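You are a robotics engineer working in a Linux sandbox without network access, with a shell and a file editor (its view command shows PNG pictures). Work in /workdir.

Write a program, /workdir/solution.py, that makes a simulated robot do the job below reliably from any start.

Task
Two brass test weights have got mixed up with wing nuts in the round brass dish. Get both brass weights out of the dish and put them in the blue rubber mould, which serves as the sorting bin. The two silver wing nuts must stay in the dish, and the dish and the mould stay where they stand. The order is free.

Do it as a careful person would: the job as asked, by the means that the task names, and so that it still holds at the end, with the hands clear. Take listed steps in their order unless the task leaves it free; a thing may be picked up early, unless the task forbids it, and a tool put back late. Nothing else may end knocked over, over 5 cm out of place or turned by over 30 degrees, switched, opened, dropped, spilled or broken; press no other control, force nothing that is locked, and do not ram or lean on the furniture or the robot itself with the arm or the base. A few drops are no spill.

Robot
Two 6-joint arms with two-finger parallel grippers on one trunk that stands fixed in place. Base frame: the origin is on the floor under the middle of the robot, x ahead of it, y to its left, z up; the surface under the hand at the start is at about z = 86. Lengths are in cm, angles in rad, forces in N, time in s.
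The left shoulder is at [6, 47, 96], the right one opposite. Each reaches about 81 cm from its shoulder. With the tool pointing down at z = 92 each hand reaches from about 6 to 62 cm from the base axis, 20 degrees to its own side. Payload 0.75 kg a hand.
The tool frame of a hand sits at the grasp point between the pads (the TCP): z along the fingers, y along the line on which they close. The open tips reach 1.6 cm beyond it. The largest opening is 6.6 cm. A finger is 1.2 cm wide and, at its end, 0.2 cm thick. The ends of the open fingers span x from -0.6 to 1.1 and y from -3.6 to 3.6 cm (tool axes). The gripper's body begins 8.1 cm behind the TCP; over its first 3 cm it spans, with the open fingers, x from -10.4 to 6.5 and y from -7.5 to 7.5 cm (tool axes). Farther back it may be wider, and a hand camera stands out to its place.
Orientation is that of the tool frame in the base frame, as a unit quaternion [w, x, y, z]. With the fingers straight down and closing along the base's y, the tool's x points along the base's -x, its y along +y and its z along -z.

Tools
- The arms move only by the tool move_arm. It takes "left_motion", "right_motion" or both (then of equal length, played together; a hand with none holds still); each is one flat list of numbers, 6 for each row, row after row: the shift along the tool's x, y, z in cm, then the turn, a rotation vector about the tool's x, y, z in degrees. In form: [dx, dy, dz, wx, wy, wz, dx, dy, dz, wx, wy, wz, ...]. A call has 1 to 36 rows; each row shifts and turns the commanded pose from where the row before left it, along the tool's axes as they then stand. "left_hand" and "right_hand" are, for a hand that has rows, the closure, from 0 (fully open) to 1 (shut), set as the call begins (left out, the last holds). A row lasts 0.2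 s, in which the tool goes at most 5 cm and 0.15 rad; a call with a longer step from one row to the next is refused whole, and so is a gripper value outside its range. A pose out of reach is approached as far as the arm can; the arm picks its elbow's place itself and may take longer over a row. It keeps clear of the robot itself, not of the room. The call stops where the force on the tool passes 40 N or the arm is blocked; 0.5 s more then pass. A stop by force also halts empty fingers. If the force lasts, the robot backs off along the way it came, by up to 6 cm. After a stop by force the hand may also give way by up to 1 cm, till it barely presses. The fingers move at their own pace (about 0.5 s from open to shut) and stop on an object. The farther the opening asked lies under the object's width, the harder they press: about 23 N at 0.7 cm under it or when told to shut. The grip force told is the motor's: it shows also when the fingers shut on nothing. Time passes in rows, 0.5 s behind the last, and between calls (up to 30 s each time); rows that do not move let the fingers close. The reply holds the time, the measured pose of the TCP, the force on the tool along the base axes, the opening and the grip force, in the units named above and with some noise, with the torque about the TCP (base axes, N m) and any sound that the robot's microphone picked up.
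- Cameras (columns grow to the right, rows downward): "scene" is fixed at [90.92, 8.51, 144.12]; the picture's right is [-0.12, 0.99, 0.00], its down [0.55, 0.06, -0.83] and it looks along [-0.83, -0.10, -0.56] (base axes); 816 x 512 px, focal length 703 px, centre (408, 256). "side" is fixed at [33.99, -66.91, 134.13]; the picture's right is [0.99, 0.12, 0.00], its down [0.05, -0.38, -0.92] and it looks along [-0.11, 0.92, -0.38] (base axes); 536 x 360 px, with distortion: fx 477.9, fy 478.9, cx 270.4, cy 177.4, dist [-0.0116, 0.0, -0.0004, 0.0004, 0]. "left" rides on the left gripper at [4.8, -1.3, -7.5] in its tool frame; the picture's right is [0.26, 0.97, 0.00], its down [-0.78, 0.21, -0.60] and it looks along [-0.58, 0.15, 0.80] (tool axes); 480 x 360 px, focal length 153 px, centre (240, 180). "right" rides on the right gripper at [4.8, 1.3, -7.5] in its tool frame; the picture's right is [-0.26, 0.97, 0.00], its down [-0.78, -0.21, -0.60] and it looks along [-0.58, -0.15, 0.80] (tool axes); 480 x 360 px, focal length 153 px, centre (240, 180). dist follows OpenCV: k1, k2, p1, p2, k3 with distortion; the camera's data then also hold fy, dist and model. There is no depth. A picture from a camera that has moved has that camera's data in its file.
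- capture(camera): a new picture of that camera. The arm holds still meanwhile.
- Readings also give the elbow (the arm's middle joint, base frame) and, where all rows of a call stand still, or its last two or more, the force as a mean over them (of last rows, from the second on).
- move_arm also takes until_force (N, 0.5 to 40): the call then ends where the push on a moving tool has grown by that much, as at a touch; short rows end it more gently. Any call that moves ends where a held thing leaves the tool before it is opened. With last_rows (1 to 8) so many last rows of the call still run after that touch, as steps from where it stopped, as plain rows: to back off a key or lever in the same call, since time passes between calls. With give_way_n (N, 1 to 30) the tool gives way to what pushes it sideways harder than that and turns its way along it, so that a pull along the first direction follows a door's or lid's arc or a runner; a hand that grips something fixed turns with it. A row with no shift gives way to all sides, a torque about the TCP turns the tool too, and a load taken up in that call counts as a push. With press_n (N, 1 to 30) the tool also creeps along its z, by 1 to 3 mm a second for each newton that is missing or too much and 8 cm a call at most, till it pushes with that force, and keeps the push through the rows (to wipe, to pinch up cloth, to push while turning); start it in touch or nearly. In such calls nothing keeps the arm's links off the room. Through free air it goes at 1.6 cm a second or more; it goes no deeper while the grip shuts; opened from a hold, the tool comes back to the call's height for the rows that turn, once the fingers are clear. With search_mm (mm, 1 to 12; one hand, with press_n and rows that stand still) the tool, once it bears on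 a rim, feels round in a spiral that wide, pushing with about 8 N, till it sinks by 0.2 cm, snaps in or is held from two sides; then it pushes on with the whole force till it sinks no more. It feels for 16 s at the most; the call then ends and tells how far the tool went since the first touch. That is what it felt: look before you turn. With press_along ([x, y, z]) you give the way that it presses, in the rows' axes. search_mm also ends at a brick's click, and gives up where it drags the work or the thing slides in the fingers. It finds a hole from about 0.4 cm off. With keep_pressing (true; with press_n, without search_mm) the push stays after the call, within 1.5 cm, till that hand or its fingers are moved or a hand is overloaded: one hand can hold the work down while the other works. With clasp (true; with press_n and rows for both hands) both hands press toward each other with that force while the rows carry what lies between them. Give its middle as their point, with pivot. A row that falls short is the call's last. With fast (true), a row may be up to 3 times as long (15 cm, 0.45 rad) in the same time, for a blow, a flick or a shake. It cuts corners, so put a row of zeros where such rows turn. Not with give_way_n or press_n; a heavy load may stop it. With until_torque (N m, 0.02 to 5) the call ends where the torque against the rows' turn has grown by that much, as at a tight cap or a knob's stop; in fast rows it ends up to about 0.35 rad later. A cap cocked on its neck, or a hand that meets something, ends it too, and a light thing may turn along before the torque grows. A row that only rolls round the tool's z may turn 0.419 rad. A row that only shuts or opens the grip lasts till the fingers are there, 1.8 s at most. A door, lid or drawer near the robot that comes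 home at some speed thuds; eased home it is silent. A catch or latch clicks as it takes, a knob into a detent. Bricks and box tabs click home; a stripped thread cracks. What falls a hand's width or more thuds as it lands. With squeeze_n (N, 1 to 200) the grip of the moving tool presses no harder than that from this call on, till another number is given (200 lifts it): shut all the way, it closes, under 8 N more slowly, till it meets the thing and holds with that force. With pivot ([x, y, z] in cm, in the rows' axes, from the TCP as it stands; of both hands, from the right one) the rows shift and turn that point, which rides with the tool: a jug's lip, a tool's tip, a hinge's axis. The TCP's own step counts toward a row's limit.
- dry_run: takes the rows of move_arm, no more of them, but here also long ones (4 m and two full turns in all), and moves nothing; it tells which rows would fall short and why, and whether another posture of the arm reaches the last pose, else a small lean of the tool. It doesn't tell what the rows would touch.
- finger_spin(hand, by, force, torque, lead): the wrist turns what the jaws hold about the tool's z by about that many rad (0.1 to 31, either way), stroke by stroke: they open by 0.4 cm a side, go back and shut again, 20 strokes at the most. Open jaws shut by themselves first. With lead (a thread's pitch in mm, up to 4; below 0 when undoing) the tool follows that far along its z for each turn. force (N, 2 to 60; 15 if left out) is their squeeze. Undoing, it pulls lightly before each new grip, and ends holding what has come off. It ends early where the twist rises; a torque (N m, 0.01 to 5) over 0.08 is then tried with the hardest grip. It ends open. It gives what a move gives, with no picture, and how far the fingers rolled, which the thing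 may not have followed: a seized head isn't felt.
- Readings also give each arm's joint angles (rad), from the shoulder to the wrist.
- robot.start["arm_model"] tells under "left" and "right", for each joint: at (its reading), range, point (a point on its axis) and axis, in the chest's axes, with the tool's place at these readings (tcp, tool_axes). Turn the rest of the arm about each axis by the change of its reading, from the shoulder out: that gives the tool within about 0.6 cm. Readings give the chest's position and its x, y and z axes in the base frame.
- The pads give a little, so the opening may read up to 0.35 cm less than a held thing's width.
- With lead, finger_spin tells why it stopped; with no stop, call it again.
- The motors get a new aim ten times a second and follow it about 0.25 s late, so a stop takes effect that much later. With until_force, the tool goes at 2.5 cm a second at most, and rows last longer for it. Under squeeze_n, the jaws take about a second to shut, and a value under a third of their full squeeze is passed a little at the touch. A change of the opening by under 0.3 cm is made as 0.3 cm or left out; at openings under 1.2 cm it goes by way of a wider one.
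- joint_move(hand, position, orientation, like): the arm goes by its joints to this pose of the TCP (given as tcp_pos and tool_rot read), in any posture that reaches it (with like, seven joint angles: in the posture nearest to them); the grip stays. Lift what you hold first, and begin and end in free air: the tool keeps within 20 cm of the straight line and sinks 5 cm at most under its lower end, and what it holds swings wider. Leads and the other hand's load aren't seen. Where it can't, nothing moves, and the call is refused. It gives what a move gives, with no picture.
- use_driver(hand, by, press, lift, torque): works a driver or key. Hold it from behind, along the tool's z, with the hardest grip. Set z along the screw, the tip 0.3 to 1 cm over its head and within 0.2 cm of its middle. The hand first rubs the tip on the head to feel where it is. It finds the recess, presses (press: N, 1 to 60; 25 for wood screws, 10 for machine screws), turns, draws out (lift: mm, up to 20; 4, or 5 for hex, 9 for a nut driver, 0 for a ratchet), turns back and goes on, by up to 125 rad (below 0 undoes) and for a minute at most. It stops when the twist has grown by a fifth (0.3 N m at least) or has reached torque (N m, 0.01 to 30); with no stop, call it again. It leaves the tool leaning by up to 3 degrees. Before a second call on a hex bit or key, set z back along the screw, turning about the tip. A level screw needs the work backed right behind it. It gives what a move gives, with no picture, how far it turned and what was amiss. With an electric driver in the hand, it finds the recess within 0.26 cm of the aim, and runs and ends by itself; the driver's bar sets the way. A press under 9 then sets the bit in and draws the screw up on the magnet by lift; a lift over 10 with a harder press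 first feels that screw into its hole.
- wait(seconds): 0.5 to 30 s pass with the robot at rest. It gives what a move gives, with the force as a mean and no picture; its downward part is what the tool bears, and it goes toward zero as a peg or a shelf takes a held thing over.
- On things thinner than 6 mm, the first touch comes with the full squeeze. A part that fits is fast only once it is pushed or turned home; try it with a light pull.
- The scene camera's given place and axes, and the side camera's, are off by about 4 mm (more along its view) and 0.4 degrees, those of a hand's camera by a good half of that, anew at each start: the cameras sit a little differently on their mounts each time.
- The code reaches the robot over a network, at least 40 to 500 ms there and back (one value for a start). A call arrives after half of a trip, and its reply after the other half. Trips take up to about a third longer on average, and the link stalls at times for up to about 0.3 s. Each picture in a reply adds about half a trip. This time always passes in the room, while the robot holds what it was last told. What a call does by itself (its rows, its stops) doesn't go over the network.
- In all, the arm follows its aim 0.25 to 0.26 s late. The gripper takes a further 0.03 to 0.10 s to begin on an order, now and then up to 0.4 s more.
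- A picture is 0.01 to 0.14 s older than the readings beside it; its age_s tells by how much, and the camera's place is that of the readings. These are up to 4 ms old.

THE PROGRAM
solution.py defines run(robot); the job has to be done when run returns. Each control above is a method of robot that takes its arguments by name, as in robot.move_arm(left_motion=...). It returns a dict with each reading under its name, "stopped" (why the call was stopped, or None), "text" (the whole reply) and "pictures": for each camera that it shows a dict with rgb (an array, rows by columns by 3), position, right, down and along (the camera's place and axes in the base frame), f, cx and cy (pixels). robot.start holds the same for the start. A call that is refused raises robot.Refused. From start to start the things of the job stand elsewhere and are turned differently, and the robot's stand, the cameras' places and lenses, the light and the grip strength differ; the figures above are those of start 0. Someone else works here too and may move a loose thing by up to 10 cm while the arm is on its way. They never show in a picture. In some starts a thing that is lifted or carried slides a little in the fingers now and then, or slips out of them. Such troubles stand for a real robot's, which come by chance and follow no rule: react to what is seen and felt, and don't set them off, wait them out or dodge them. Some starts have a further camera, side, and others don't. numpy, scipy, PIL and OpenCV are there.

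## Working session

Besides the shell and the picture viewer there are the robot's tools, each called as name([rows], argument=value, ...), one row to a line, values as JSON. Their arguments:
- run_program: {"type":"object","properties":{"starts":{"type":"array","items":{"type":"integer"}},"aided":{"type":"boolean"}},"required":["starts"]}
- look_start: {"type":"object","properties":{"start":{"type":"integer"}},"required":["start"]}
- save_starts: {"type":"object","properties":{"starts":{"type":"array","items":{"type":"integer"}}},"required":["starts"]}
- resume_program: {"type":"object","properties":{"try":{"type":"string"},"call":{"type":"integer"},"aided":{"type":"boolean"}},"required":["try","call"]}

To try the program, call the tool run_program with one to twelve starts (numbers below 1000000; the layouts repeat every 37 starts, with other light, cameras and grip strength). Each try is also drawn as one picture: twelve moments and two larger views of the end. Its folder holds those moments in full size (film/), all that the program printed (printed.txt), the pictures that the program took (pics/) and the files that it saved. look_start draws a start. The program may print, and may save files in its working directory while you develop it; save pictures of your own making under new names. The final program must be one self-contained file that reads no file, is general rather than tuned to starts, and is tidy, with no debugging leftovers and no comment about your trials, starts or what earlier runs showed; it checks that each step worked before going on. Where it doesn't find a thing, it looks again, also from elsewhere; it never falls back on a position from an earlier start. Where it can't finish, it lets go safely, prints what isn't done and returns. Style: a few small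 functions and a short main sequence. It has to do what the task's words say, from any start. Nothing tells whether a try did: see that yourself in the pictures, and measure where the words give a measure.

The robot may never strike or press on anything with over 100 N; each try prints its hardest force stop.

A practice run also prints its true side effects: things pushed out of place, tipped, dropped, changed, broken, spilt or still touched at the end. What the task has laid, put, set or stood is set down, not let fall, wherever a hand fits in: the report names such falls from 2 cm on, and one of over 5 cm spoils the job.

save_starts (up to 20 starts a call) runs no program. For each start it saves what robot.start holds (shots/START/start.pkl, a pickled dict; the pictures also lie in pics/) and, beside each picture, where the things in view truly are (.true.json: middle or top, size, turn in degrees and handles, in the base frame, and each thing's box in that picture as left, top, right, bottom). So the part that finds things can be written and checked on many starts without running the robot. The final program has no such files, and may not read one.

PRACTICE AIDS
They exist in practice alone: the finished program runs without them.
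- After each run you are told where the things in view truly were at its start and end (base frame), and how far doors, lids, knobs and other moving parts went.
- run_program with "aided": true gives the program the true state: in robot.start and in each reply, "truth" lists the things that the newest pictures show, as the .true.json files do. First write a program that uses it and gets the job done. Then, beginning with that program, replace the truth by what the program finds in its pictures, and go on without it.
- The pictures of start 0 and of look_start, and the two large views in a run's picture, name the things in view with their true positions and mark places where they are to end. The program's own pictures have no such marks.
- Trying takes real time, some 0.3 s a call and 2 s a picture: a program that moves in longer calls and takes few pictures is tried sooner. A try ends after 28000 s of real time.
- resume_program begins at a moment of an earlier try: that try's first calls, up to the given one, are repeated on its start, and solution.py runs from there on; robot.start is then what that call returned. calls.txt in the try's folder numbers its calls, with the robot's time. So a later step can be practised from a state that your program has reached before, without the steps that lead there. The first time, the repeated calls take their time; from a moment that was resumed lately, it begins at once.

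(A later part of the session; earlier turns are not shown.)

```bash
cd /workdir; ls runs | tail -15; wc -l dev/main.py; cat runs/023_start50/dbg.txt | cut -c1-220 | head -150
```

```text
022_start28
022_start30
022_start31
022_start34
022_start36
023_start39
023_start44
023_start47
023_start50
023_start51
023_start52
023_start53
023_start54
023_start55
023_start69
1281 dev/main.py
      dish [ 59.64 -16.19] level 0.38 [0.5 0.1] score 1.01
      mould [47.23  1.18  1.08] level 0.29 [0.1 0.1] score 1.01
  inspect dish [ 59.64 -16.19  86.4 ] right 0.0 missing ['large', 'small']
      dish [ 60.15 -17.34] level -0.30 [ 1.1 -1.8] score 1.03
      found [0.65, 0.65] one nut [ 57.8  -14.83  87.25] [ 1.   -0.05 -0.  ]
      found [0.47] other nut [ 56.18 -17.83  87.24] [ 1.   -0.03 -0.  ]
      found [1.06, 0.39, 0.8, 0.43] large [ 57.41 -19.27  87.67] [-0.01 -0.    1.  ]
      found [0.81, 0.43] small [ 62.85 -15.51  87.49] [-0. -0.  1.]
TRIP large [ 57.41 -19.27  87.67] [-0.01 -0.    1.  ]
    trip right to None cost 8.2: [-3. 16.  2.] [ 1.7  -1.    0.41] gap 0.72 tall 0.0 stretch 55.8 pos [ 57.49 -19.23  91.21] -> [ 7. 18.] [ 1.2   0.33 -1.29 -3.48] gap 0.73 tall 0.0 stretch 56.6 pos [45.93 -2.3  91.7 ]
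    ROUTE right None [596.7, 8.2]
      err [-0.05  0.06 -0.06]
    at +6.5: [ 57.44 -19.17  97.65] stretch 57.17 t 19.2
      dish [ 60.05 -17.44] level -0.38 [ 1.1 -1.8] score 1.06
      found [0.77, 0.77] one nut [ 57.67 -14.93  87.25] [-1.    0.04 -0.  ]
      found [0.42] other nut [ 59.21 -20.25  87.25] [-0.96 -0.29 -0.  ]
      track large by [ 0.05  0.03 -0.11] axis [-0.01 -0.01  1.  ] score 1.06
    trip right to None cost 9.9: [21. 15.  0.] [ 1.68 -1.    0.4 ] gap 0.63 tall 0.0 stretch 56.3 pos [ 57.43 -19.27  91.1 ] -> [ 8. 16.] [ 1.2   0.31 -2.06 -3.21] gap 0.71 tall 0.0 stretch 56.9 pos [45.2  -1.99 91.67]
      err [-0.09  0.21  0.21]
    at +3.0: [ 57.34 -19.06  94.31] stretch 57.23 t 22.9
      dish [ 59.88 -17.77] level -0.31 [-1.  -1.1] score 1.07
      track large by [0.09 0.14 0.11] axis [-0.02 -0.    1.  ] score 0.95
      err [ 0.02 -0.08 -0.68]
      err [ 0.03 -0.03 -0.35]
      err [ 0.01 -0.08 -0.25]
    at +1.0: [ 57.36 -19.54  91.96] stretch 55.78 t 26.8
      dish [ 59.84 -17.52] level -0.38 [ 0.3 -0.4] score 1.07
      track large by [ 0.   -0.14 -0.11] axis [-0.02 -0.01  1.  ] score 0.94
      err [0.   0.09 0.14]
    at +0.0: [ 57.32 -19.25  91.23] stretch 55.48 t 28.3
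      dish [ 59.84 -17.72] level -0.44 [-0.4 -1.2] score 0.99
      track large by [-0.03  0.12  0.06] axis [-0.02 -0.01  1.  ] score 0.91
    miss [0.04 0.18 0.02]
    gripped 0.86 span 0.92 held [1.21 0.   3.36] [-0.25 -0.02 -0.97]
      err [ 0.04 -0.1  -0.32]
    at +6.5: [ 57.18 -19.25  97.2 ] stretch 57.56 t 32.8
    set down right at None cost 0.8: [ 0. 15.] [ 1.2   0.32 -2.27 -3.32] gap 0.72 tall 0.0 stretch 56.7 pos [45.13 -1.91 91.69]
    STOP 56.800234950446324 stopped in row 9 (right hand): the held thing left the tool; the commanded pose is now the measured one [14.2, 12.7, 6.5] 36.0
SETBACK the weight slipped out
      dish [ 59.7 -16.2] level 0.39 [0.5 0. ] score 1.01
      mould [47.14  1.34  1.07] level 0.27 [0.1 0.1] score 0.94
  inspect None [48.55 -8.24 97.94] right 0.0 missing ['large', 'small']
      mould [47.09  0.38  1.11] level -0.13 [-0.1 -1.2] score 1.04
      found [0.44, 0.54, 0.3, 0.53] large [44.15 -7.35 87.28] [ 0.94 -0.33 -0.  ]
  inspect mould [47.09  0.38 86.5 ] left 0.0 missing ['large', 'small']
      mould [47.5   0.61  1.04] level 0.51 [ 0.7 -0. ] score 1.11
  inspect dish [ 59.7 -16.2  86.4] right 0.0 missing ['large', 'small']
      dish [ 60.08 -17.33] level -0.24 [ 1.3 -1.5] score 1.04
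      found [0.65, 0.65] one nut [ 57.76 -14.81  87.25] [ 1.   -0.05 -0.  ]
      found [0.55] other nut [ 62.33 -20.08  87.25] [ 1.   -0.08 -0.  ]
      found [0.52, 0.3, 0.82, 0.42] small [ 62.8  -15.51  87.49] [-0. -0.  1.]
      found [0.25, 0.32] large [ 65.01 -17.11  87.68] [-0.18  0.98  0.  ]
      dish [ 59.65 -16.35] level 0.37 [0.4 0.1] score 1.10
      mould [47.17  1.34  1.07] level 0.27 [0.1 0.1] score 0.99
      found [0.3, 0.38] large [ 61.54 -12.26  87.68] [-0.84  0.55 -0.  ]
      found [0.58, 0.74] large [44.47 -6.35 87.26] [-0.93  0.37 -0.  ]
  inspect None [44.47 -6.35 87.26] right 0.0 missing ['large']
      mould [47.21  0.67  1.09] level 0.02 [ 0.4 -0.8] score 1.05
      found [0.48, 0.53] large [44.4  -6.82 87.28] [-0.91  0.42 -0.  ]
      dish [ 59.58 -16.85] level 0.06 [0.1 0. ] score 0.98
      mould [47.03  0.34  1.06] level 0.17 [-0.   0.1] score 1.06
      found [0.19, 0.34] large [ 57.02 -18.26  87.68] [ 0.53 -0.85 -0.  ]
      found [0.16, 0.35] large [ 32.4  -10.48  87.27] [ 0.18 -0.98 -0.  ]
TRIP small [ 62.3  -15.03  87.49] [-0. -0.  1.]
    trip right to None cost 7.2: [ 2. 29. -0.] [1.64 1.04 0.43] gap 1.77 tall 0.0 stretch 57.0 pos [ 62.16 -15.11  90.74] -> [-0. 27.] [1.   1.35 1.45 1.65] gap 0.73 tall 0.0 stretch 54.1 pos [46.12 -1.85 91.24]
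    ROUTE right None [572.1, 7.2]
      err [-0.18  0.08 -0.49]
    at +6.5: [ 61.78 -15.16  95.17] stretch 57.17 t 92.6
      dish [ 59.84 -17.58] level -0.09 [1.7 0.6] score 1.00
      found [0.86, 0.86] one nut [ 57.59 -15.    87.26] [ 0.99 -0.12 -0.  ]
      found [0.84] other nut [ 62.04 -20.36  87.25] [-1.    0.08  0.  ]
      track small by [-0.09 -0.13  0.1 ] axis [-0.   -0.01  1.  ] score 0.88
    trip right to None cost 9.1: [-23.  28.   2.] [1.64 1.1  0.44] gap 1.48 tall 0.0 stretch 57.0 pos [ 62.28 -15.91  90.84] -> [-0. 26.] [1.   1.37 1.33 1.45] gap 0.85 tall 0.0 stretch 56.7 pos [48.02  2.13 91.83]
      err [ 0.09 -0.19 -0.03]
    at +3.0: [ 62.21 -16.12  92.17] stretch 57.27 t 96.1
      dish [ 59.78 -17.88] level -0.14 [ 1.3 -0.4] score 1.01
      track small by [ 0.12  0.09 -0.11] axis [-0.   -0.01  1.  ] score 0.94
      err [-0.08  0.11 -0.68]
      err [ 0.02 -0.03 -0.68]
      err [-0.07  0.07 -0.92]
    at +1.0: [ 62.11 -16.06  89.17] stretch 57.23 t 99.9
      track small by [ 0.03 -0.03  0.01] axis [-0.01 -0.01  1.  ] score 1.07
    miss [-0.1   0.1   0.07]
    gripped 2.09 span 2.19 held [ 0.38 -0.1   1.71] [-0.45 -0.01 -0.89]
      err [ 0.01 -0.19 -0.07]
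    at +6.5: [ 62.13 -16.22  95.59] stretch 57.52 t 104.2
    set down right at None cost 3.5: [-52.  29.] [ 1.2   1.    0.69 -1.65] gap 0.58 tall 0.0 stretch 57.7 pos [47.26 -1.28 90.32]
      err [-0.13 -0.1  -0.36]
    at +6.5: [47.13 -1.38 96.46] stretch 57.32 t 109.1
      mould [47.45 -0.    1.08] level 0.28 [1.5 0.1] score 0.94
      track small by [-0.15  0.02  0.15] axis [-0.14 -0.08  0.99] score 1.04
    hold [0.44 0.03 1.5 ] [-0.41 -0.01 -0.91] width 2.09
    set down right at None cost 3.6: [-51.  26.] [ 1.2   1.02  0.47 -1.6 ] gap 0.58 tall 0.0 stretch 57.8 pos [47.67 -1.62 90.2 ]
      err [0.16 0.28 0.34]
    at +3.0: [47.83 -1.34 93.55] stretch 57.57 t 111.7
      mould [47.54 -0.16  1.08] level 0.35 [0.9 0.1] score 0.92
      track small by [-0.13  0.    0.1 ] axis [-0.11 -0.05  0.99] score 0.80
    hold [0.5  0.03 1.35] [-0.39 -0.02 -0.92] width 2.09
    set down right at None cost 3.7: [-50.  25.] [ 1.2   1.04  0.28 -1.62] gap 0.56 tall 0.0 stretch 57.8 pos [47.73 -1.79 90.11]
      err [ 0.08  0.05 -0.12]
    at +1.0: [47.81 -1.74 90.99] stretch 57.49 t 113.8
      mould [47.57 -0.11  1.08] level 0.22 [1.1 0. ] score 1.04
      track small by [ 0.15  0.02 -0.16] axis [-0.04 -0.05  1.  ] score 0.93
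    hold [0.43 0.05 1.56] [-0.41 -0.03 -0.91] width 2.09
      err [ 0.03 -0.19  0.15]
      err [ 0.11 -0.08  0.04]
    at +0.0: [47.7  -1.83 90.31] stretch 57.85 t 116.3
      track small by [-0.07 -0.04  0.06] axis [-0.01  0.    1.  ] score 0.98
    hold [ 0.47 -0.    1.48] [-0.41  0.   -0.91] width 2.09
    release at [47.9  -1.84 88.77] [-0.01  0.    1.  ] fall 1.16
      err [ 0.04 -0.01 -0.25]
    at +6.5: [47.7  -1.86 96.55] stretch 57.37 t 121.0
  inspect mould [47.57 -0.11 86.5 ] right 0.0 missing ['large']
      mould [47.38  0.43  1.08] level -0.03 [ 1.2 -0.3] score 1.08
      found [0.67, 0.38, 1.06, 0.43] small [47.98 -1.54 87.61] [ 0. -0.  1.]
      found [0.35, 0.54] large [44.72 -6.92 87.28] [ 0.81 -0.59  0.  ]
  inspect mould [47.38  0.43 86.5 ] left 0.0 missing ['large']
      mould [47.46  0.7   1.04] level 0.35 [ 1.6 -0.6] score 1.13
      found [0.84, 0.5, 0.95, 0.44] small [47.88 -1.45 87.6 ] [-0.  0.  1.]
  inspect dish [ 59.78 -17.88  86.4 ] right 0.0 missing ['large']
      dish [ 59.99 -17.36] level -0.39 [ 1.  -1.8] score 1.09
      found [0.74, 0.74] one nut [ 57.64 -14.85  87.25] [ 1.   -0.05  0.  ]
      found [0.24, 0.36] large [ 63.55 -18.63  87.68] [0.51 0.86 0.  ]
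      dish [ 59.65 -16.35] level 0.38 [0.4 0.1] score 1.10
      mould [46.97  1.42  1.06] level 0.30 [0.2 0.2] score 0.96
      found [0.29, 0.35] large [ 63.67 -13.62  87.68] [-0.51  0.86 -0.  ]
      found [0.59, 0.75] large [44.55 -6.43 87.28] [-0.94  0.35  0.  ]
  inspect None [44.55 -6.43 87.28] right 0.0 missing ['large']
      mould [47.28  0.6   1.09] level -0.14 [ 0.5 -1.3] score 1.04
      found [0.52, 0.53] large [44.46 -6.85 87.28] [-0.9   0.43 -0.  ]
      dish [ 59.6  -16.83] level 0.06 [ 0.1 -0. ] score 0.98
      mould [46.98  0.19  1.06] level 0.18 [-0.1  0.1] score 1.06
      found [0.19, 0.34] large [ 59.56 -18.93  87.68] [-0.8 -0.6 -0. ]
      found [0.16, 0.35] large [ 32.41 -10.52  87.27] [ 0.18 -0.98 -0.  ]
  inspect mould [46.98  0.19 86.5 ] left 0.9 missing ['large']
      mould [47.53  0.76  1.06] level 0.78 [-0.8 -0.4] score 1.11
      found [0.91, 0.46, 0.86, 0.39] large [47.96 -1.28 87.76] [-0.01  0.    1.  ]
      found [0.33, 0.56] small [44.25 -6.92 87.11] [ 0.82 -0.57  0.  ]
  inspect None [44.25 -6.92 87.11] left 0.9 missing ['small']
      mould [47.88  0.85  1.05] level 1.08 [-0.2 -0.8] score 1.12
      found [0.37, 0.56] small [44.61 -6.74 87.1 ] [ 0.81 -0.58  0.  ]
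TRIP small [44.61 -6.74 87.1 ] [ 0.81 -0.58  0.  ]
    trip left to None cost 27.9: [-54.  29.  13.] [1.59 0.83 0.5 ] gap 0.28 tall 0.0 stretch 58.4 pos [44.82 -6.45 88.26] -> [18. 17.] [1.06 1.2  0.5  1.98] gap 0.46 tall 0.0 stretch 57.1 pos [48.01  2.7  90.18]
    trip right to None cost 15.2: [ 9. 19. -0.] [1.7  0.84 0.44] gap 0.82 tall 0.0 stretch 50.9 pos [44.95 -7.12 88.22] -> [10. 12.] [ 0.7   1.49 -1.81 -3.61] gap 0.08 tall 0.0 stretch 57.7 pos [45.92 -2.63 90.21]
    handover [ 39. -12.  86.] cost 6.4 room 6.0 gap 9.1
    trip left to [ 39. -12.  86.] cost 24.0: [-54.  29.  13.] [1.58 0.83 0.47] gap 0.28 tall 0.0 stretch 58.4 pos [44.83 -6.43 88.25] -> [ 5. 42.] [ 1.2   0.32  0.69 -0.41] gap 0.72 tall 0.0 stretch 54.0 pos [ 38.29 -11.
    trip left to None cost 9.6: [-14.  34.   1.] [1.44 0.92 0.46] gap 0.64 tall 0.0 stretch 56.9 pos [ 38.67 -11.55  88.07] -> [19. 16.] [1.01 1.3  0.57 2.12] gap 0.44 tall 0.0 stretch 57.3 pos [48.19  2.89 89.98]
    trip right to None cost 10.2: [-33.  23.   1.] [1.7  0.92 0.73] gap 0.81 tall 0.0 stretch 42.7 pos [ 38.36 -12.18  88.24] -> [20. 28.] [0.8  1.41 0.76 2.16] gap 0.24 tall 0.0 stretch 58.1 pos [48.37  2.31 90.22]
    trip right to [ 39. -12.  86.] cost 4.4: [ 8. 17. -0.] [1.7  1.01 0.4 ] gap 0.65 tall 0.0 stretch 51.6 pos [44.96 -7.1  88.03] -> [ 1. -1.] [ 1.2   0.33 -0.92  0.69] gap 0.73 tall 0.0 stretch 50.7 pos [ 38.99 -11.71 
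    trip left to None cost 5.8: [18. 30. -0.] [1.63 0.95 0.59] gap 0.71 tall 0.0 stretch 57.9 pos [ 38.27 -11.33  88.13] -> [26. 26.] [1.15 1.07 2.28 1.5 ] gap 0.51 tall 0.0 stretch 55.3 pos [49.31  2.69 89.79]
```

```bash
cd /workdir; sed -n 1,520p dev/main.py
```

```text
"""Sort the two brass weights out of the dish into the blue mould.

Things are found by laying their outlines on the edges in the pictures. Each hand picture also
levels the arm's own pose against the dish or the mould. Lengths are in cm, angles in rad.
"""
import copy
from contextlib import suppress
from dataclasses import dataclass, replace

import cv2
import numpy as np
from scipy import ndimage
from scipy.spatial.transform import Rotation
import pickle  # DBG
np.set_printoptions(precision=2, suppress=True, linewidth=200)  # DBG
LOG, MOVES, TEXT = [], [], []  # DBG
def dbg(*a): TEXT.append(' '.join(map(str, a)))  # DBG

UP = np.array([0.0, 0.0, 1.0])
BENCH, TALLEST = 86.0, 100.0
WORK_MIDDLE, WORK_RADIUS = np.array([48.0, 0.0, BENCH]), 45.0
SIZES = {"large": (1.28, 2.55, 3.65), "small": (1.1, 2.2, 3.2)}  # radius, height of the body, whole height
NECK, KNOB = 0.33, 0.46  # radii
NUTS = ("one nut", "other nut")
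GOOD_MATCH = 0.55

HANDS = ("left", "right")
HAND_LENGTH, FINGERTIP, FULL_OPENING = 20.0, 1.6, 6.6
EASY_STRETCH, FULL_STRETCH = 57.5, 59.5  # from the shoulder to the wrist
# How far each joint's command has to lead it against friction, turning down and up, and how far that may vary.
LEADS = np.array([(-3, -28, -10, -3, -6, -3), (3, 5, 10, 2, 6, 2)]) / 1000
LEAD_RANGE = np.array([12, 60, 30, 12, 16, 12]) / 1000
# Sections through a finger: tool z, least and greatest x, inner and outer face beyond the opening.
FINGER = np.array([(FINGERTIP, -0.05, 0.85, 0.0, 0.2), (-3.4, -1.9, 1.95, 0.45, 2.3),
                   (-5.3, -2.7, 2.8, 0.65, 2.55), (-6.4, -2.5, 2.6, 0.7, 2.6)])
HOVER, HIGH = 6.5, TALLEST + 2.5
DESCENT = (HOVER, 3.0, 1.0, 0.0)
SIDES = (0.0, 0.9, -0.9)  # from which a hand looks at a place
HOPELESS, ATTEMPTS = 90.0, 20


class Setback(Exception):
    """A step did not work out, so the robot has to look and plan again."""


# ---------------------------------------------------------------- geometry

def unit(v):
    return v / (np.linalg.norm(v, axis=-1, keepdims=True) + 1e-9)


def dot(a, b):
    return (a * b).sum(-1)


def vec(x, y, z):
    return np.stack(np.broadcast_arrays(x, y, z), -1).astype(float)


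def turned(rot, points):
    return (rot @ points[..., None])[..., 0]


def apart(a, b):
    return np.linalg.norm(a[..., :2] - b[..., :2], axis=-1)


def heading(angle):
    return vec(np.cos(angle), np.sin(angle), 0)


def ring(count):
    return np.linspace(0, 2 * np.pi, count, endpoint=False)


def grid(*values):
    return np.stack(np.meshgrid(*values, indexing="ij"), -1).reshape(-1, len(values)).astype(float)


def pairs(a, b):
    return np.c_[np.repeat(a, len(b), 0), np.tile(b.reshape(len(b), -1), (len(a), 1))]


def disc(middle, radius, step):
    offsets = grid(*[np.arange(-radius, radius + step, step)] * 2)
    return middle[:2] + offsets[np.linalg.norm(offsets, axis=1) <= radius]


def at_height(points, eye, z):
    """Where the lines of sight from the eye to the points pass the height z."""
    return points + (eye - points) * ((z - points[..., 2]) / (eye - points)[..., 2])[..., None]


def tool_rotation(yaw, pitch, roll=0.0):
    """Fingers down, with their tips swung out by pitch toward yaw, and to the side by roll."""
    return Rotation.from_euler("ZXY", vec(yaw, roll, np.pi - pitch)).as_matrix()


def way_out(rot):
    """The steepest way up between the fingers."""
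    return unit(UP - rot[..., 2:, 1] * rot[..., 1])


def turn_between(before, after):
    return Rotation.from_matrix(after @ before.T).as_rotvec()


def tilt_of(level):
    """A level is the error of a pose reading: height, tilt about x, tilt about y."""
    return Rotation.from_rotvec(vec(level[..., 1], level[..., 2], 0)).as_matrix()


# ---------------------------------------------------------------- shapes

def join(*parts):
    """An outline: points and the steps along it there, of no length where they are hidden."""
    points, steps = zip(*[np.broadcast_arrays(p, s * np.asarray(shown)[..., None]) for p, s, shown in parts])
    return np.concatenate(points, -2), np.concatenate(steps, -2)


def finger_points(width, depths):
    x0, x1, inner, outer = (np.interp(-depths, -FINGER[:, 0], FINGER[:, i]) for i in range(1, 5))
    one = np.stack([vec(x, width / 2 + y, depths) for x in (x0, x1) for y in (inner, outer)])
    return np.stack([one, one * [1, -1, 1]])


FINGER_BACKS = finger_points(0, np.arange(FINGERTIP, -5.5, -0.4))[:, 1::2].reshape(-1, 3)
HAND_BODY = np.r_[grid((-2, 2), np.linspace(-7.5, 7.5, 7), [-7.8]), grid(np.linspace(-10.4, -4, 4), (-2.2, 2.2), [-8.5])]


class Vessel:
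    """An open container with a rounded rectangle for its plan; the pose is x, y and, unless round, a turn."""

    def __init__(self, pose):
        self.pose, self.middle = pose, vec(*pose[:2], self.floor)
        self.axes = heading(pose[2:].sum() + np.array([0, np.pi / 2]))

    def outside(self, points):
        beyond = abs((points[..., :2] - self.pose[:2]) @ self.axes[:, :2].T) - self.half + self.corner
        return np.linalg.norm(np.maximum(beyond, 0), axis=-1) + np.minimum(beyond.max(-1), 0) - self.corner

    def contour(self, z, inset=0.0):
        out = heading(ring(40) + 0.01)[:, :2]
        return (np.sign(out) * (self.half - self.corner) + (self.corner - inset) * out) @ self.axes + vec(*self.pose[:2], z)

    def hull(self):
        return np.r_[self.contour(BENCH), self.contour(self.rim)]


class Dish(Vessel):
    name, colour, turns = "dish", "brass", np.zeros((1, 0))
    half, corner, wall, floor, rim, floor_radius = np.array([6.8, 6.8]), 6.8, 0.15, 86.4, 91.6, 6.35

    @classmethod
    def outline(cls, poses, eye):
        out = heading(ring(48))
        around = np.cross(UP, out)
        middle = vec(poses[:, :1], poses[:, 1:2], cls.rim)
        floor = middle + cls.floor_radius * out + (cls.floor - cls.rim) * UP
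        return join((middle + cls.corner * out, around, True),
                    (floor, around, apart(at_height(floor, eye, cls.rim), middle) < cls.corner - cls.wall))


class Mould(Vessel):
    name, colour, turns = "mould", "blue", ring(20) / 2
    half, corner, wall, floor, rim = np.array([6.5, 3.75]), 1.0, 0.5, 86.5, 91.0

    @classmethod
    def outline(cls, poses, eye):
        long, short = heading(poses[:, 2:]), heading(poses[:, 2:] + np.pi / 2)
        middle = vec(poses[:, :1], poses[:, 1:2], BENCH)
        parts = []
        for out, along, (reach, length) in ((short, long, cls.half[::-1]), (long, short, cls.half)):
            for side in (out, -out):
                foot = middle + reach * side + np.arange(1 - length, length - 0.9)[:, None] * along
                top = foot + (cls.rim - BENCH) * UP
                parts += [(top, along, True), (top - cls.wall * side, along, True),
                          (foot, along, dot(side, eye - foot) > 0)]
        return join(*parts)


@dataclass(eq=False)
class Thing:
    name: str
    middle: np.ndarray
    axis: np.ndarray
    score: float = 0.0

    @property
    def upright(self):
        return self.axis[2] > 0.7

    def moved(self, shift, rot=np.eye(3)):
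        return replace(self, middle=turned(rot, self.middle) + shift, axis=turned(rot, self.axis))

    def in_hand(self, pos, rot):
        return self.moved(-pos).moved(0, np.swapaxes(rot, -1, -2))


class Nut(Thing):
    """A hub with two wings; middle is the top of the hub and axis runs along the wings."""
    hub, height, least_score = 0.7, 0.85, 0.4
    wing = np.array([(0.5, 0.55), (1.55, 0.8), (1.75, -0.1), (0.8, -0.35)])  # corners, along the axis and up

    def resting(self, floor):
        return replace(self, middle=vec(*self.middle[:2], floor + self.height), axis=unit(self.axis * [1, 1, 0]))

    def hull(self):
        foot = self.hub * heading(ring(8)) - self.height * UP
        return self.middle + np.r_[foot, self.wing @ [self.axis, UP], self.wing @ [-self.axis, UP]]

    def gap(self, points):
        along, across, up = np.moveaxis((points - self.middle) @ np.transpose([self.axis, np.cross(UP, self.axis), UP]), -1, 0)
        wings = np.maximum(np.hypot(np.maximum(abs(along) - 1.65, 0), across) - 0.1, up - 0.85)
        return np.minimum(wings, np.maximum(np.hypot(along, across) - 0.8, up))

    def doubt(self, view, poses):
        """How far the top faces lack the colour of silver."""
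        along, up = np.array([(-1.4, -0.9, 0, 0, 0.9, 1.4), (0.75, 0.65, 0, 0, 0.65, 0.75)])[..., None]
        return 0.6 * view.shows(~view.masks["silver"], poses[:, None, :3] + along * unit(poses[:, None, 3:]) + up * UP).mean(1)

    def outline(self, poses, eye):
        middle, axis = poses[:, None, :3], unit(poses[:, None, 3:])
        across = np.cross(UP, axis)
        out = np.cos(ring(16))[:, None] * axis + np.sin(ring(16))[:, None] * across
        top, around = middle + self.hub * out, self.hub * np.cross(UP, out) * np.pi / 8
        parts = [(top, around, abs(dot(out, across)) > 0.5), (top - self.height * UP, around, dot(out, unit(eye - top)) > 0.2)]
        near = 0.1 * np.sign(dot(across, eye - middle))[..., None] * across
        for way in (axis, -axis):
            corners = [middle + along * way + up * UP for along, up in self.wing]
            for i, face in ((0, near), (0, -near), (1, near), (2, near)):
                step = (corners[i + 1] - corners[i]) / 3
                parts.append((corners[i] + face + np.arange(0.5, 3)[:, None] * step, step, True))
        return join(*parts)


class Weight(Thing):
    """A cylinder with a knob; middle is that of the cylinder and axis points to the knob."""
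    least_score = GOOD_MATCH

    def resting(self, floor):
        radius, body, _ = SIZES[self.name]
        height, axis = (body / 2, UP) if self.upright else (radius, unit(self.axis * [1, 1, 0]))
        return replace(self, middle=vec(*self.middle[:2], floor + height), axis=axis)

    def hull(self):
        radius, body, height = SIZES[self.name]
        axis = self.axis[..., None, :]
        across = unit(np.cross(axis, [0.5, 0.6, 0.7]))
        out = np.cos(ring(10))[:, None] * across + np.sin(ring(10))[:, None] * np.cross(axis, across)
        rings = [wide * out + (up - body / 2) * axis for wide, up in ((radius, 0), (radius, body), (0.5, height))]
        return self.middle[..., None, :] + np.concatenate(rings, -2)

    def gap(self, points):
        radius, body, height = SIZES[self.name]
        along = (points - self.middle) @ self.axis
        out = np.sqrt(abs(dot(points - self.middle, points - self.middle) - along ** 2))
        return np.minimum(np.maximum(out - radius, abs(along) - body / 2), np.maximum(out - 0.5, abs(along) - height + body / 2))

    def doubt(self, view, poses):
        """How far the body has the colour of a nut."""
        inside = poses[:, None, :3] + 0.7 * np.r_[np.eye(3), -np.eye(3)]
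        return 0.3 * view.shows(view.masks["grey"], inside).mean(1) + 0.03 * (not self.upright)

    def outline(self, poses, eye):
        """The edges and, on a lying weight, the streaks of light that run along the polished cylinder."""
        radius, body, height = SIZES[self.name]
        axis = unit(poses[:, None, 3:])
        foot = poses[:, None, :3] - body / 2 * axis
        across = unit(np.cross(axis, eye - foot))
        near = np.cross(across, axis)
        eye_out, eye_up = dot(near, eye - foot), dot(axis, eye - foot)
        cos, sin = np.cos(ring(20)), np.sin(ring(20))
        out = cos[:, None] * near + sin[:, None] * across
        around = np.cross(axis, out) * np.pi / 10
        side_shown, cone_shown = cos * eye_out > radius, 0.55 * cos * eye_out + eye_up > body
        knob_shown = (eye_up > body - 0.8 * eye_out) & ((cos > 0) | (eye_up > height))
        parts = [(foot + radius * out, radius * around, side_shown | (eye_up < 0)),
                 (foot + radius * out + body * axis, radius * around, side_shown | cone_shown),
                 (foot + KNOB * out + height * axis, KNOB * around, knob_shown)]
        profile = np.array([(0, radius), (body, radius), (body + 0.46, NECK), (height, KNOB)])
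        for (start, wide), (rise, widening), count in zip(profile, np.diff(profile, axis=0), (6, 3, 2)):
            cosine = np.clip((wide + widening / rise * (eye_up - start)) / (eye_out + 1e-6), -1, 1)[..., None]
            shown = (abs(cosine[..., 0]) < 0.8) & ((start == 0) | (eye_up > body - 0.4 * eye_out))
            for side in (across, -across):
                limb = cosine * near + np.sqrt(1 - cosine ** 2) * side
                step = (widening * limb + rise * axis) / count
                parts.append((foot + wide * limb + start * axis + (np.arange(count)[:, None] + 0.5) * step, step, shown))
        for share in () if self.upright else (0.2, 0.4, 0.6, 0.8):
            parts.append((foot + radius * out[:, cos > 0.5] + share * body * axis, 0.16 * body * axis, side_shown[:, cos > 0.5]))
        return join(*parts)


# ---------------------------------------------------------------- seeing

class View:
    """A picture with its camera. Pixels are complex numbers, column + 1j * row."""

    def __init__(self, picture):
        rgb, self.f = picture["rgb"], picture["f"]
        self.centre = complex(picture["cx"] - 0.5, picture["cy"] - 0.5)
        if "dist" in picture:
            lens = np.array([[self.f, 0, picture["cx"]], [0, picture["fy"], picture["cy"]], [0, 0, 1]])
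            ideal = np.array([lens[0], [0, self.f, picture["cy"]], lens[2]])
            rgb = cv2.undistort(rgb, lens, np.array(picture["dist"], float), None, ideal)
        self.rgb = rgb
        self.eye = np.array(picture["position"], float)
        self.axes = np.array([picture["right"], picture["down"], picture["along"]], float)
        self.pivot, self.level, self.slack = self.eye, np.zeros(3), np.array([0.4, 0.007, 0.007])
        self.light = cv2.GaussianBlur(np.log(rgb.astype(np.float32) + 25), (0, 0), 0.8)
        slope = (cv2.Sobel(self.light, -1, 1, 0) + 1j * cv2.Sobel(self.light, -1, 0, 1)) / 8
        size = np.linalg.norm(slope, axis=-1)
        field = (slope ** 2).sum(-1) / (size + 1e-4) / (cv2.GaussianBlur(size, (0, 0), 3) + 0.02)
        self.field = np.dstack([field.real, field.imag]).astype(np.float32)  # edges, by their doubled angle
        self.clear, self.blurred = np.ones(size.shape, np.float32), {}
        smooth = cv2.GaussianBlur(rgb, (0, 0), 1).astype(np.float32) / 255
        hue, saturation, value = cv2.split(cv2.cvtColor(smooth, cv2.COLOR_RGB2HSV))
        red, _, blue = cv2.split(smooth)
        self.masks = {"blue": (abs(hue - 200) < 17) & (saturation > 0.35) & (value > 0.15),
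                      "brass": (abs(hue - 42) < 16) & (saturation > 0.5) & (value > 0.1),
                      "grey": (blue > 0.78 * red) & (red < 0.75),
                      "silver": ndimage.binary_dilation(rgb[..., 2] > 0.85 * rgb[..., 1], iterations=2)}

    def levelled(self, level):
        turn = tilt_of(level) @ tilt_of(self.level).T
        view = copy.copy(self)
        view.level, view.pivot = level, self.pivot + (level - self.level)[..., :1] * UP
        view.eye = view.pivot + turn @ (self.eye - self.pivot)
        view.axes = self.axes @ np.swapaxes(turn, -1, -2)
        if level.ndim > 1:
            view.eye = view.eye[:, None]
        return view

    def without(self, mask, margin=2):
        view = copy.copy(self)
        view.clear = self.clear * (1 - cv2.dilate(np.float32(mask), np.ones((2 * margin + 1,) * 2)))
        view.blurred = {}
        return view

    def project(self, points):
        local = (points - self.eye) @ np.swapaxes(self.axes, -1, -2)
        return self.centre + self.f * (local[..., 0] + 1j * local[..., 1]) / np.maximum(local[..., 2], 1e-3)

    def cover(self, points):
        """The pixels that the convex hull of the points covers."""
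        pixels = self.project(points.reshape(-1, 3))
        corners = np.clip(np.c_[pixels.real, pixels.imag], -3000, 3000).round().astype(np.int32)
        return cv2.fillConvexPoly(np.zeros_like(self.clear), cv2.convexHull(corners), 1) > 0

    def sample(self, image, pixels):
        block = np.pad(pixels.ravel(), (0, 1000 - pixels.size % 1000)).reshape(-1, 1000)
        x, y = (np.clip(part, -9, 9999).astype(np.float32) for part in (block.real, block.imag))
        values = cv2.remap(np.float32(image), x, y, cv2.INTER_LINEAR).reshape(block.size, -1)
        return values[:pixels.size].reshape(pixels.shape + image.shape[2:])

    def shows(self, mask, points):
        return self.sample(mask * self.clear, self.project(points)) > 0.5

    def trace(self, outline):
        points, steps = outline
        pixels = self.project(points)
        along = self.project(points + 0.01 * steps) - pixels
        return pixels, 1j * np.exp(1j * np.angle(along)), np.minimum(100 * abs(along), 8)

    def edge(self, pixels, normals, blur):
        if blur not in self.blurred:
            field = self.field * self.clear[..., None]
            self.blurred[blur] = cv2.GaussianBlur(field, (0, 0), blur) * (1 + blur ** 2 / 2) ** 0.5
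        field, doubled = self.sample(self.blurred[blur], pixels), normals ** 2
        return field[..., 0] * doubled.real + field[..., 1] * doubled.imag

    def evidence(self, outline, blur):
        """The summed edge strength along an outline, its length in view and its whole length."""
        pixels, normals, lengths = self.trace(outline)
        seen = lengths * self.sample(self.clear, pixels)
        return dot(np.minimum(self.edge(pixels, normals, blur), 1.2), seen), seen.sum(-1), lengths.sum(-1)

    def match(self, outline, blur, least):
        """Mean edge strength along an outline, marked down where under the least share of it is in view."""
        total, seen, length = self.evidence(outline, blur)
        return total / np.maximum(seen, least * length + 1)


def likely_poses(view, outline, poses, blur, spacing, least):
    parts = np.array_split(poses, len(poses) // 1000 + 1)
    values = np.concatenate([view.match(outline(part, view.eye), blur, least) for part in parts])
    found = []
    while len(found) < 16 and np.isfinite(values.max()):
        found.append(poses[values.argmax()])
        values[np.linalg.norm(poses - found[-1], axis=1) < spacing] = -np.inf
    return np.array(found)


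def align(view, outline, guesses, spread, widest, least, doubt=lambda poses: 0):
    """Pull each guess and the view's level onto the nearest edges; give the best level, pose and match."""
    def trace(states):
        seen = view.levelled(states[:, :3])
        return seen.trace(outline(states[:, 3:], seen.eye))

    first = pairs(view.level[None], guesses)
    states, stiffness = first.copy(), 1 / np.square(spread)
    for width in np.r_[np.geomspace(widest, 1, 4 + int(widest)), 1, 1]:
        pixels, normals, lengths = trace(states)
        offsets = np.linspace(-2, 2, 21) * width
        strength = view.edge(pixels[..., None] + offsets * normals[..., None], normals[..., None], 0.6 if width < 4 else 1.5)
        pull = np.maximum(strength, 0) ** 3 * np.exp(-0.5 * (offsets / width) ** 2)
        shift = dot(pull, offsets) / (pull.sum(-1) + 1e-9)
        trust = lengths / 5 * np.minimum(pull.max(-1), 0.5) / (width ** 2 + 2 * shift ** 2)
        slopes = np.stack([((trace(states + step)[0] - pixels) / normals).real * 1e4
                           for step in 1e-4 * np.eye(len(spread))], 1)
        normal = slopes * trust[:, None] @ slopes.transpose(0, 2, 1) + np.diag(stiffness)
        push = dot(slopes, (trust * shift)[:, None]) - stiffness * (states - first)
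        states += np.linalg.solve(normal, push[..., None])[..., 0]
    seen = view.levelled(states[:, :3])
    scores = seen.match(outline(states[:, 3:], seen.eye), 0.6, least) - doubt(states[:, 3:])
    return states[scores.argmax(), :3], states[scores.argmax(), 3:], scores.max()


RIGID = np.full(3, 1e-4)


def find_vessel(view, expected, reach):
    """The vessel within a reach of the expected one, or None, and the view levelled against it."""
    kind, places = type(expected), disc(expected.middle, reach, 0.6)
    mouths = places[:, None] + disc(np.zeros(2), kind.half[1], kind.half[1] / 3)
    places = places[view.shows(view.masks[kind.colour], vec(mouths[..., 0], mouths[..., 1], kind.rim)).mean(1) > 0.15]
    if len(places):
        guesses = np.r_[[expected.pose], likely_poses(view, kind.outline, pairs(places, kind.turns), 5.0, 1.0, 0.4)]
        level, pose, score = align(view, kind.outline, guesses, np.r_[view.slack, 2, 2, 0.2][:3 + len(expected.pose)], 6, 0.4,
                                   lambda poses: 0.05 * np.minimum(apart(poses, expected.middle), 3))
        dbg(f"      {kind.name} {pose} level {level[0]:.2f} {np.degrees(level[1:]).round(1)} score {score:.2f}")  # DBG
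        if score > GOOD_MATCH:
            return kind(pose), view.levelled(level)
    return None, view


def end_for_end(view, weight):
    """The weight with its knob at the other end, if it lies and the view speaks for that."""
    total, seen, _ = view.evidence(weight.outline(pairs(weight.middle[None], np.outer((1, -1), weight.axis)), view.eye), 1.0)
    as_it_is, turned_round = total - 0.3 * seen
    return weight if weight.upright or turned_round < as_it_is + 2 else replace(weight, axis=-weight.axis)


def fit(view, model, places, floor):
    """The best pose at any of the places for a thing that stands or lies as the model does."""
    middles = vec(*places.T, model.resting(floor).middle[2])
    poses = pairs(middles[view.shows(1, middles)], UP[None] if model.upright else heading(ring(18)))
    poses = poses[model.doubt(view, poses) < 0.25]
    if not len(poses):
        return model
    guesses = likely_poses(view, model.outline, poses, 1.5, 0.6, 0.8)
    spread = np.r_[RIGID, 0.5, 0.5, 0.1, [0.02] * 3 if model.upright else [0.2, 0.2, 0.03]]
    _, pose, score = align(view, model.outline, guesses, spread, 2, 0.8, lambda poses: model.doubt(view, poses))
    return end_for_end(view, replace(model, middle=pose[:3], axis=unit(pose[3:]), score=score))


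def find_things(view, models, places, floor):
    """The things that are at any of the places, the clearest first, and of each name one at most."""
    fits = [fit(view, model, places, floor) for model in models]
    best = max(fits, key=lambda thing: thing.score, default=None)
    if best and best.score > 0.3: dbg("      found", [round(float(w.score), 2) for w in fits], best.name, best.middle, best.axis)  # DBG
    if not best or best.score < best.least_score:
        return []
    others = [model for model in models if model.name != best.name]
    return [best] + find_things(view.without(view.cover(best.hull())), others, places, floor)


def find_weights(view, names, places, floor):
    return find_things(view, [Weight(name, UP, axis) for name in names for axis in (UP, heading(0))], places, floor)


def find_nuts(view, dish):
    return find_things(view, [Nut(name, UP, heading(0)) for name in NUTS], disc(dish.middle, 5.7, 0.33), dish.floor)


def track_weight(view, weight, slack, rise, lean):
    """The weight as this view shows it, close to where it is expected."""
    steps = np.arange(-slack, slack + 0.1, 0.2)
    axes = unit(weight.axis + np.outer([0] if weight.upright else [-0.3, 0, 0.3], np.cross(UP, weight.axis)))
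    poses = pairs(weight.middle + grid(steps, steps, (-rise, 0, rise)), axes)
    guesses = likely_poses(view, weight.outline, poses, 1.5, 0.3, 0.6)
    _, pose, score = align(view, weight.outline, guesses, np.r_[RIGID, 0.5, 0.5, rise, [lean] * 3], 3, 0.6)
    dbg(f"      track {weight.name} by {pose[:3] - weight.middle} axis {unit(pose[3:])} score {score:.2f}")  # DBG
    return end_for_end(view, Weight(weight.name, pose[:3], unit(pose[3:]), score))


def find_bench(view, seeds):
    """The pixels of the smooth, wood-coloured patches in which many of the seed points lie."""
    plain = cv2.medianBlur(view.rgb, 7).astype(np.float32)
    red, green, blue = cv2.split(plain)
    slope = np.linalg.norm(cv2.morphologyEx(np.log(plain + 25), cv2.MORPH_GRADIENT, np.ones((3, 3))), axis=-1)
    wood = (red > 100) & (red > 0.97 * green) & (green > np.where(red < 235, 1.12, 1.02) * blue)
    patches, count = ndimage.label(wood & (slope < 0.13) & (view.clear > 0.5))
    votes = np.bincount(view.sample(patches, view.project(seeds).round()).astype(int).ravel(), minlength=count + 1)
    votes[0] = 0
    return (votes > 0.15 * votes.max())[patches]


def mount_error(view, pos, rot, width):
    """How far a hand camera sits from its given place, told by the fingers' inner edges."""
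    edges = finger_points(width, np.linspace(1.6, -2.0, 12))[:, ::2]
    tips = np.linspace(edges[:, 0, 0], edges[:, 1, 0], 6, axis=1)
    lines = [line[1:-1] for line in (*edges[0], *edges[1], *tips)]

    def outline(shifts, _):
        return join(*[(pos + (line - shifts[:, None]) @ rot.T, rot @ (line[1] - line[0]), True) for line in lines])

    _, shift, score = align(view, outline, grid(*[(-0.2, 0, 0.2)] * 3), np.r_[RIGID, 0.3, 0.3, 0.3], 4, 1)
    return shift if score > 0.6 else np.zeros(3)


# ---------------------------------------------------------------- moving

class Chain:
    """The joints of an arm, from its model."""

    def __init__(self, model, chest):
        self.used = np.any(model["axis"], axis=1)
        self.at, self.axes, self.points = (np.array(model[key], float)[self.used] for key in ("at", "axis", "point"))
        self.chest, self.tcp = np.array(chest, float), np.array(model["tcp"], float)
```

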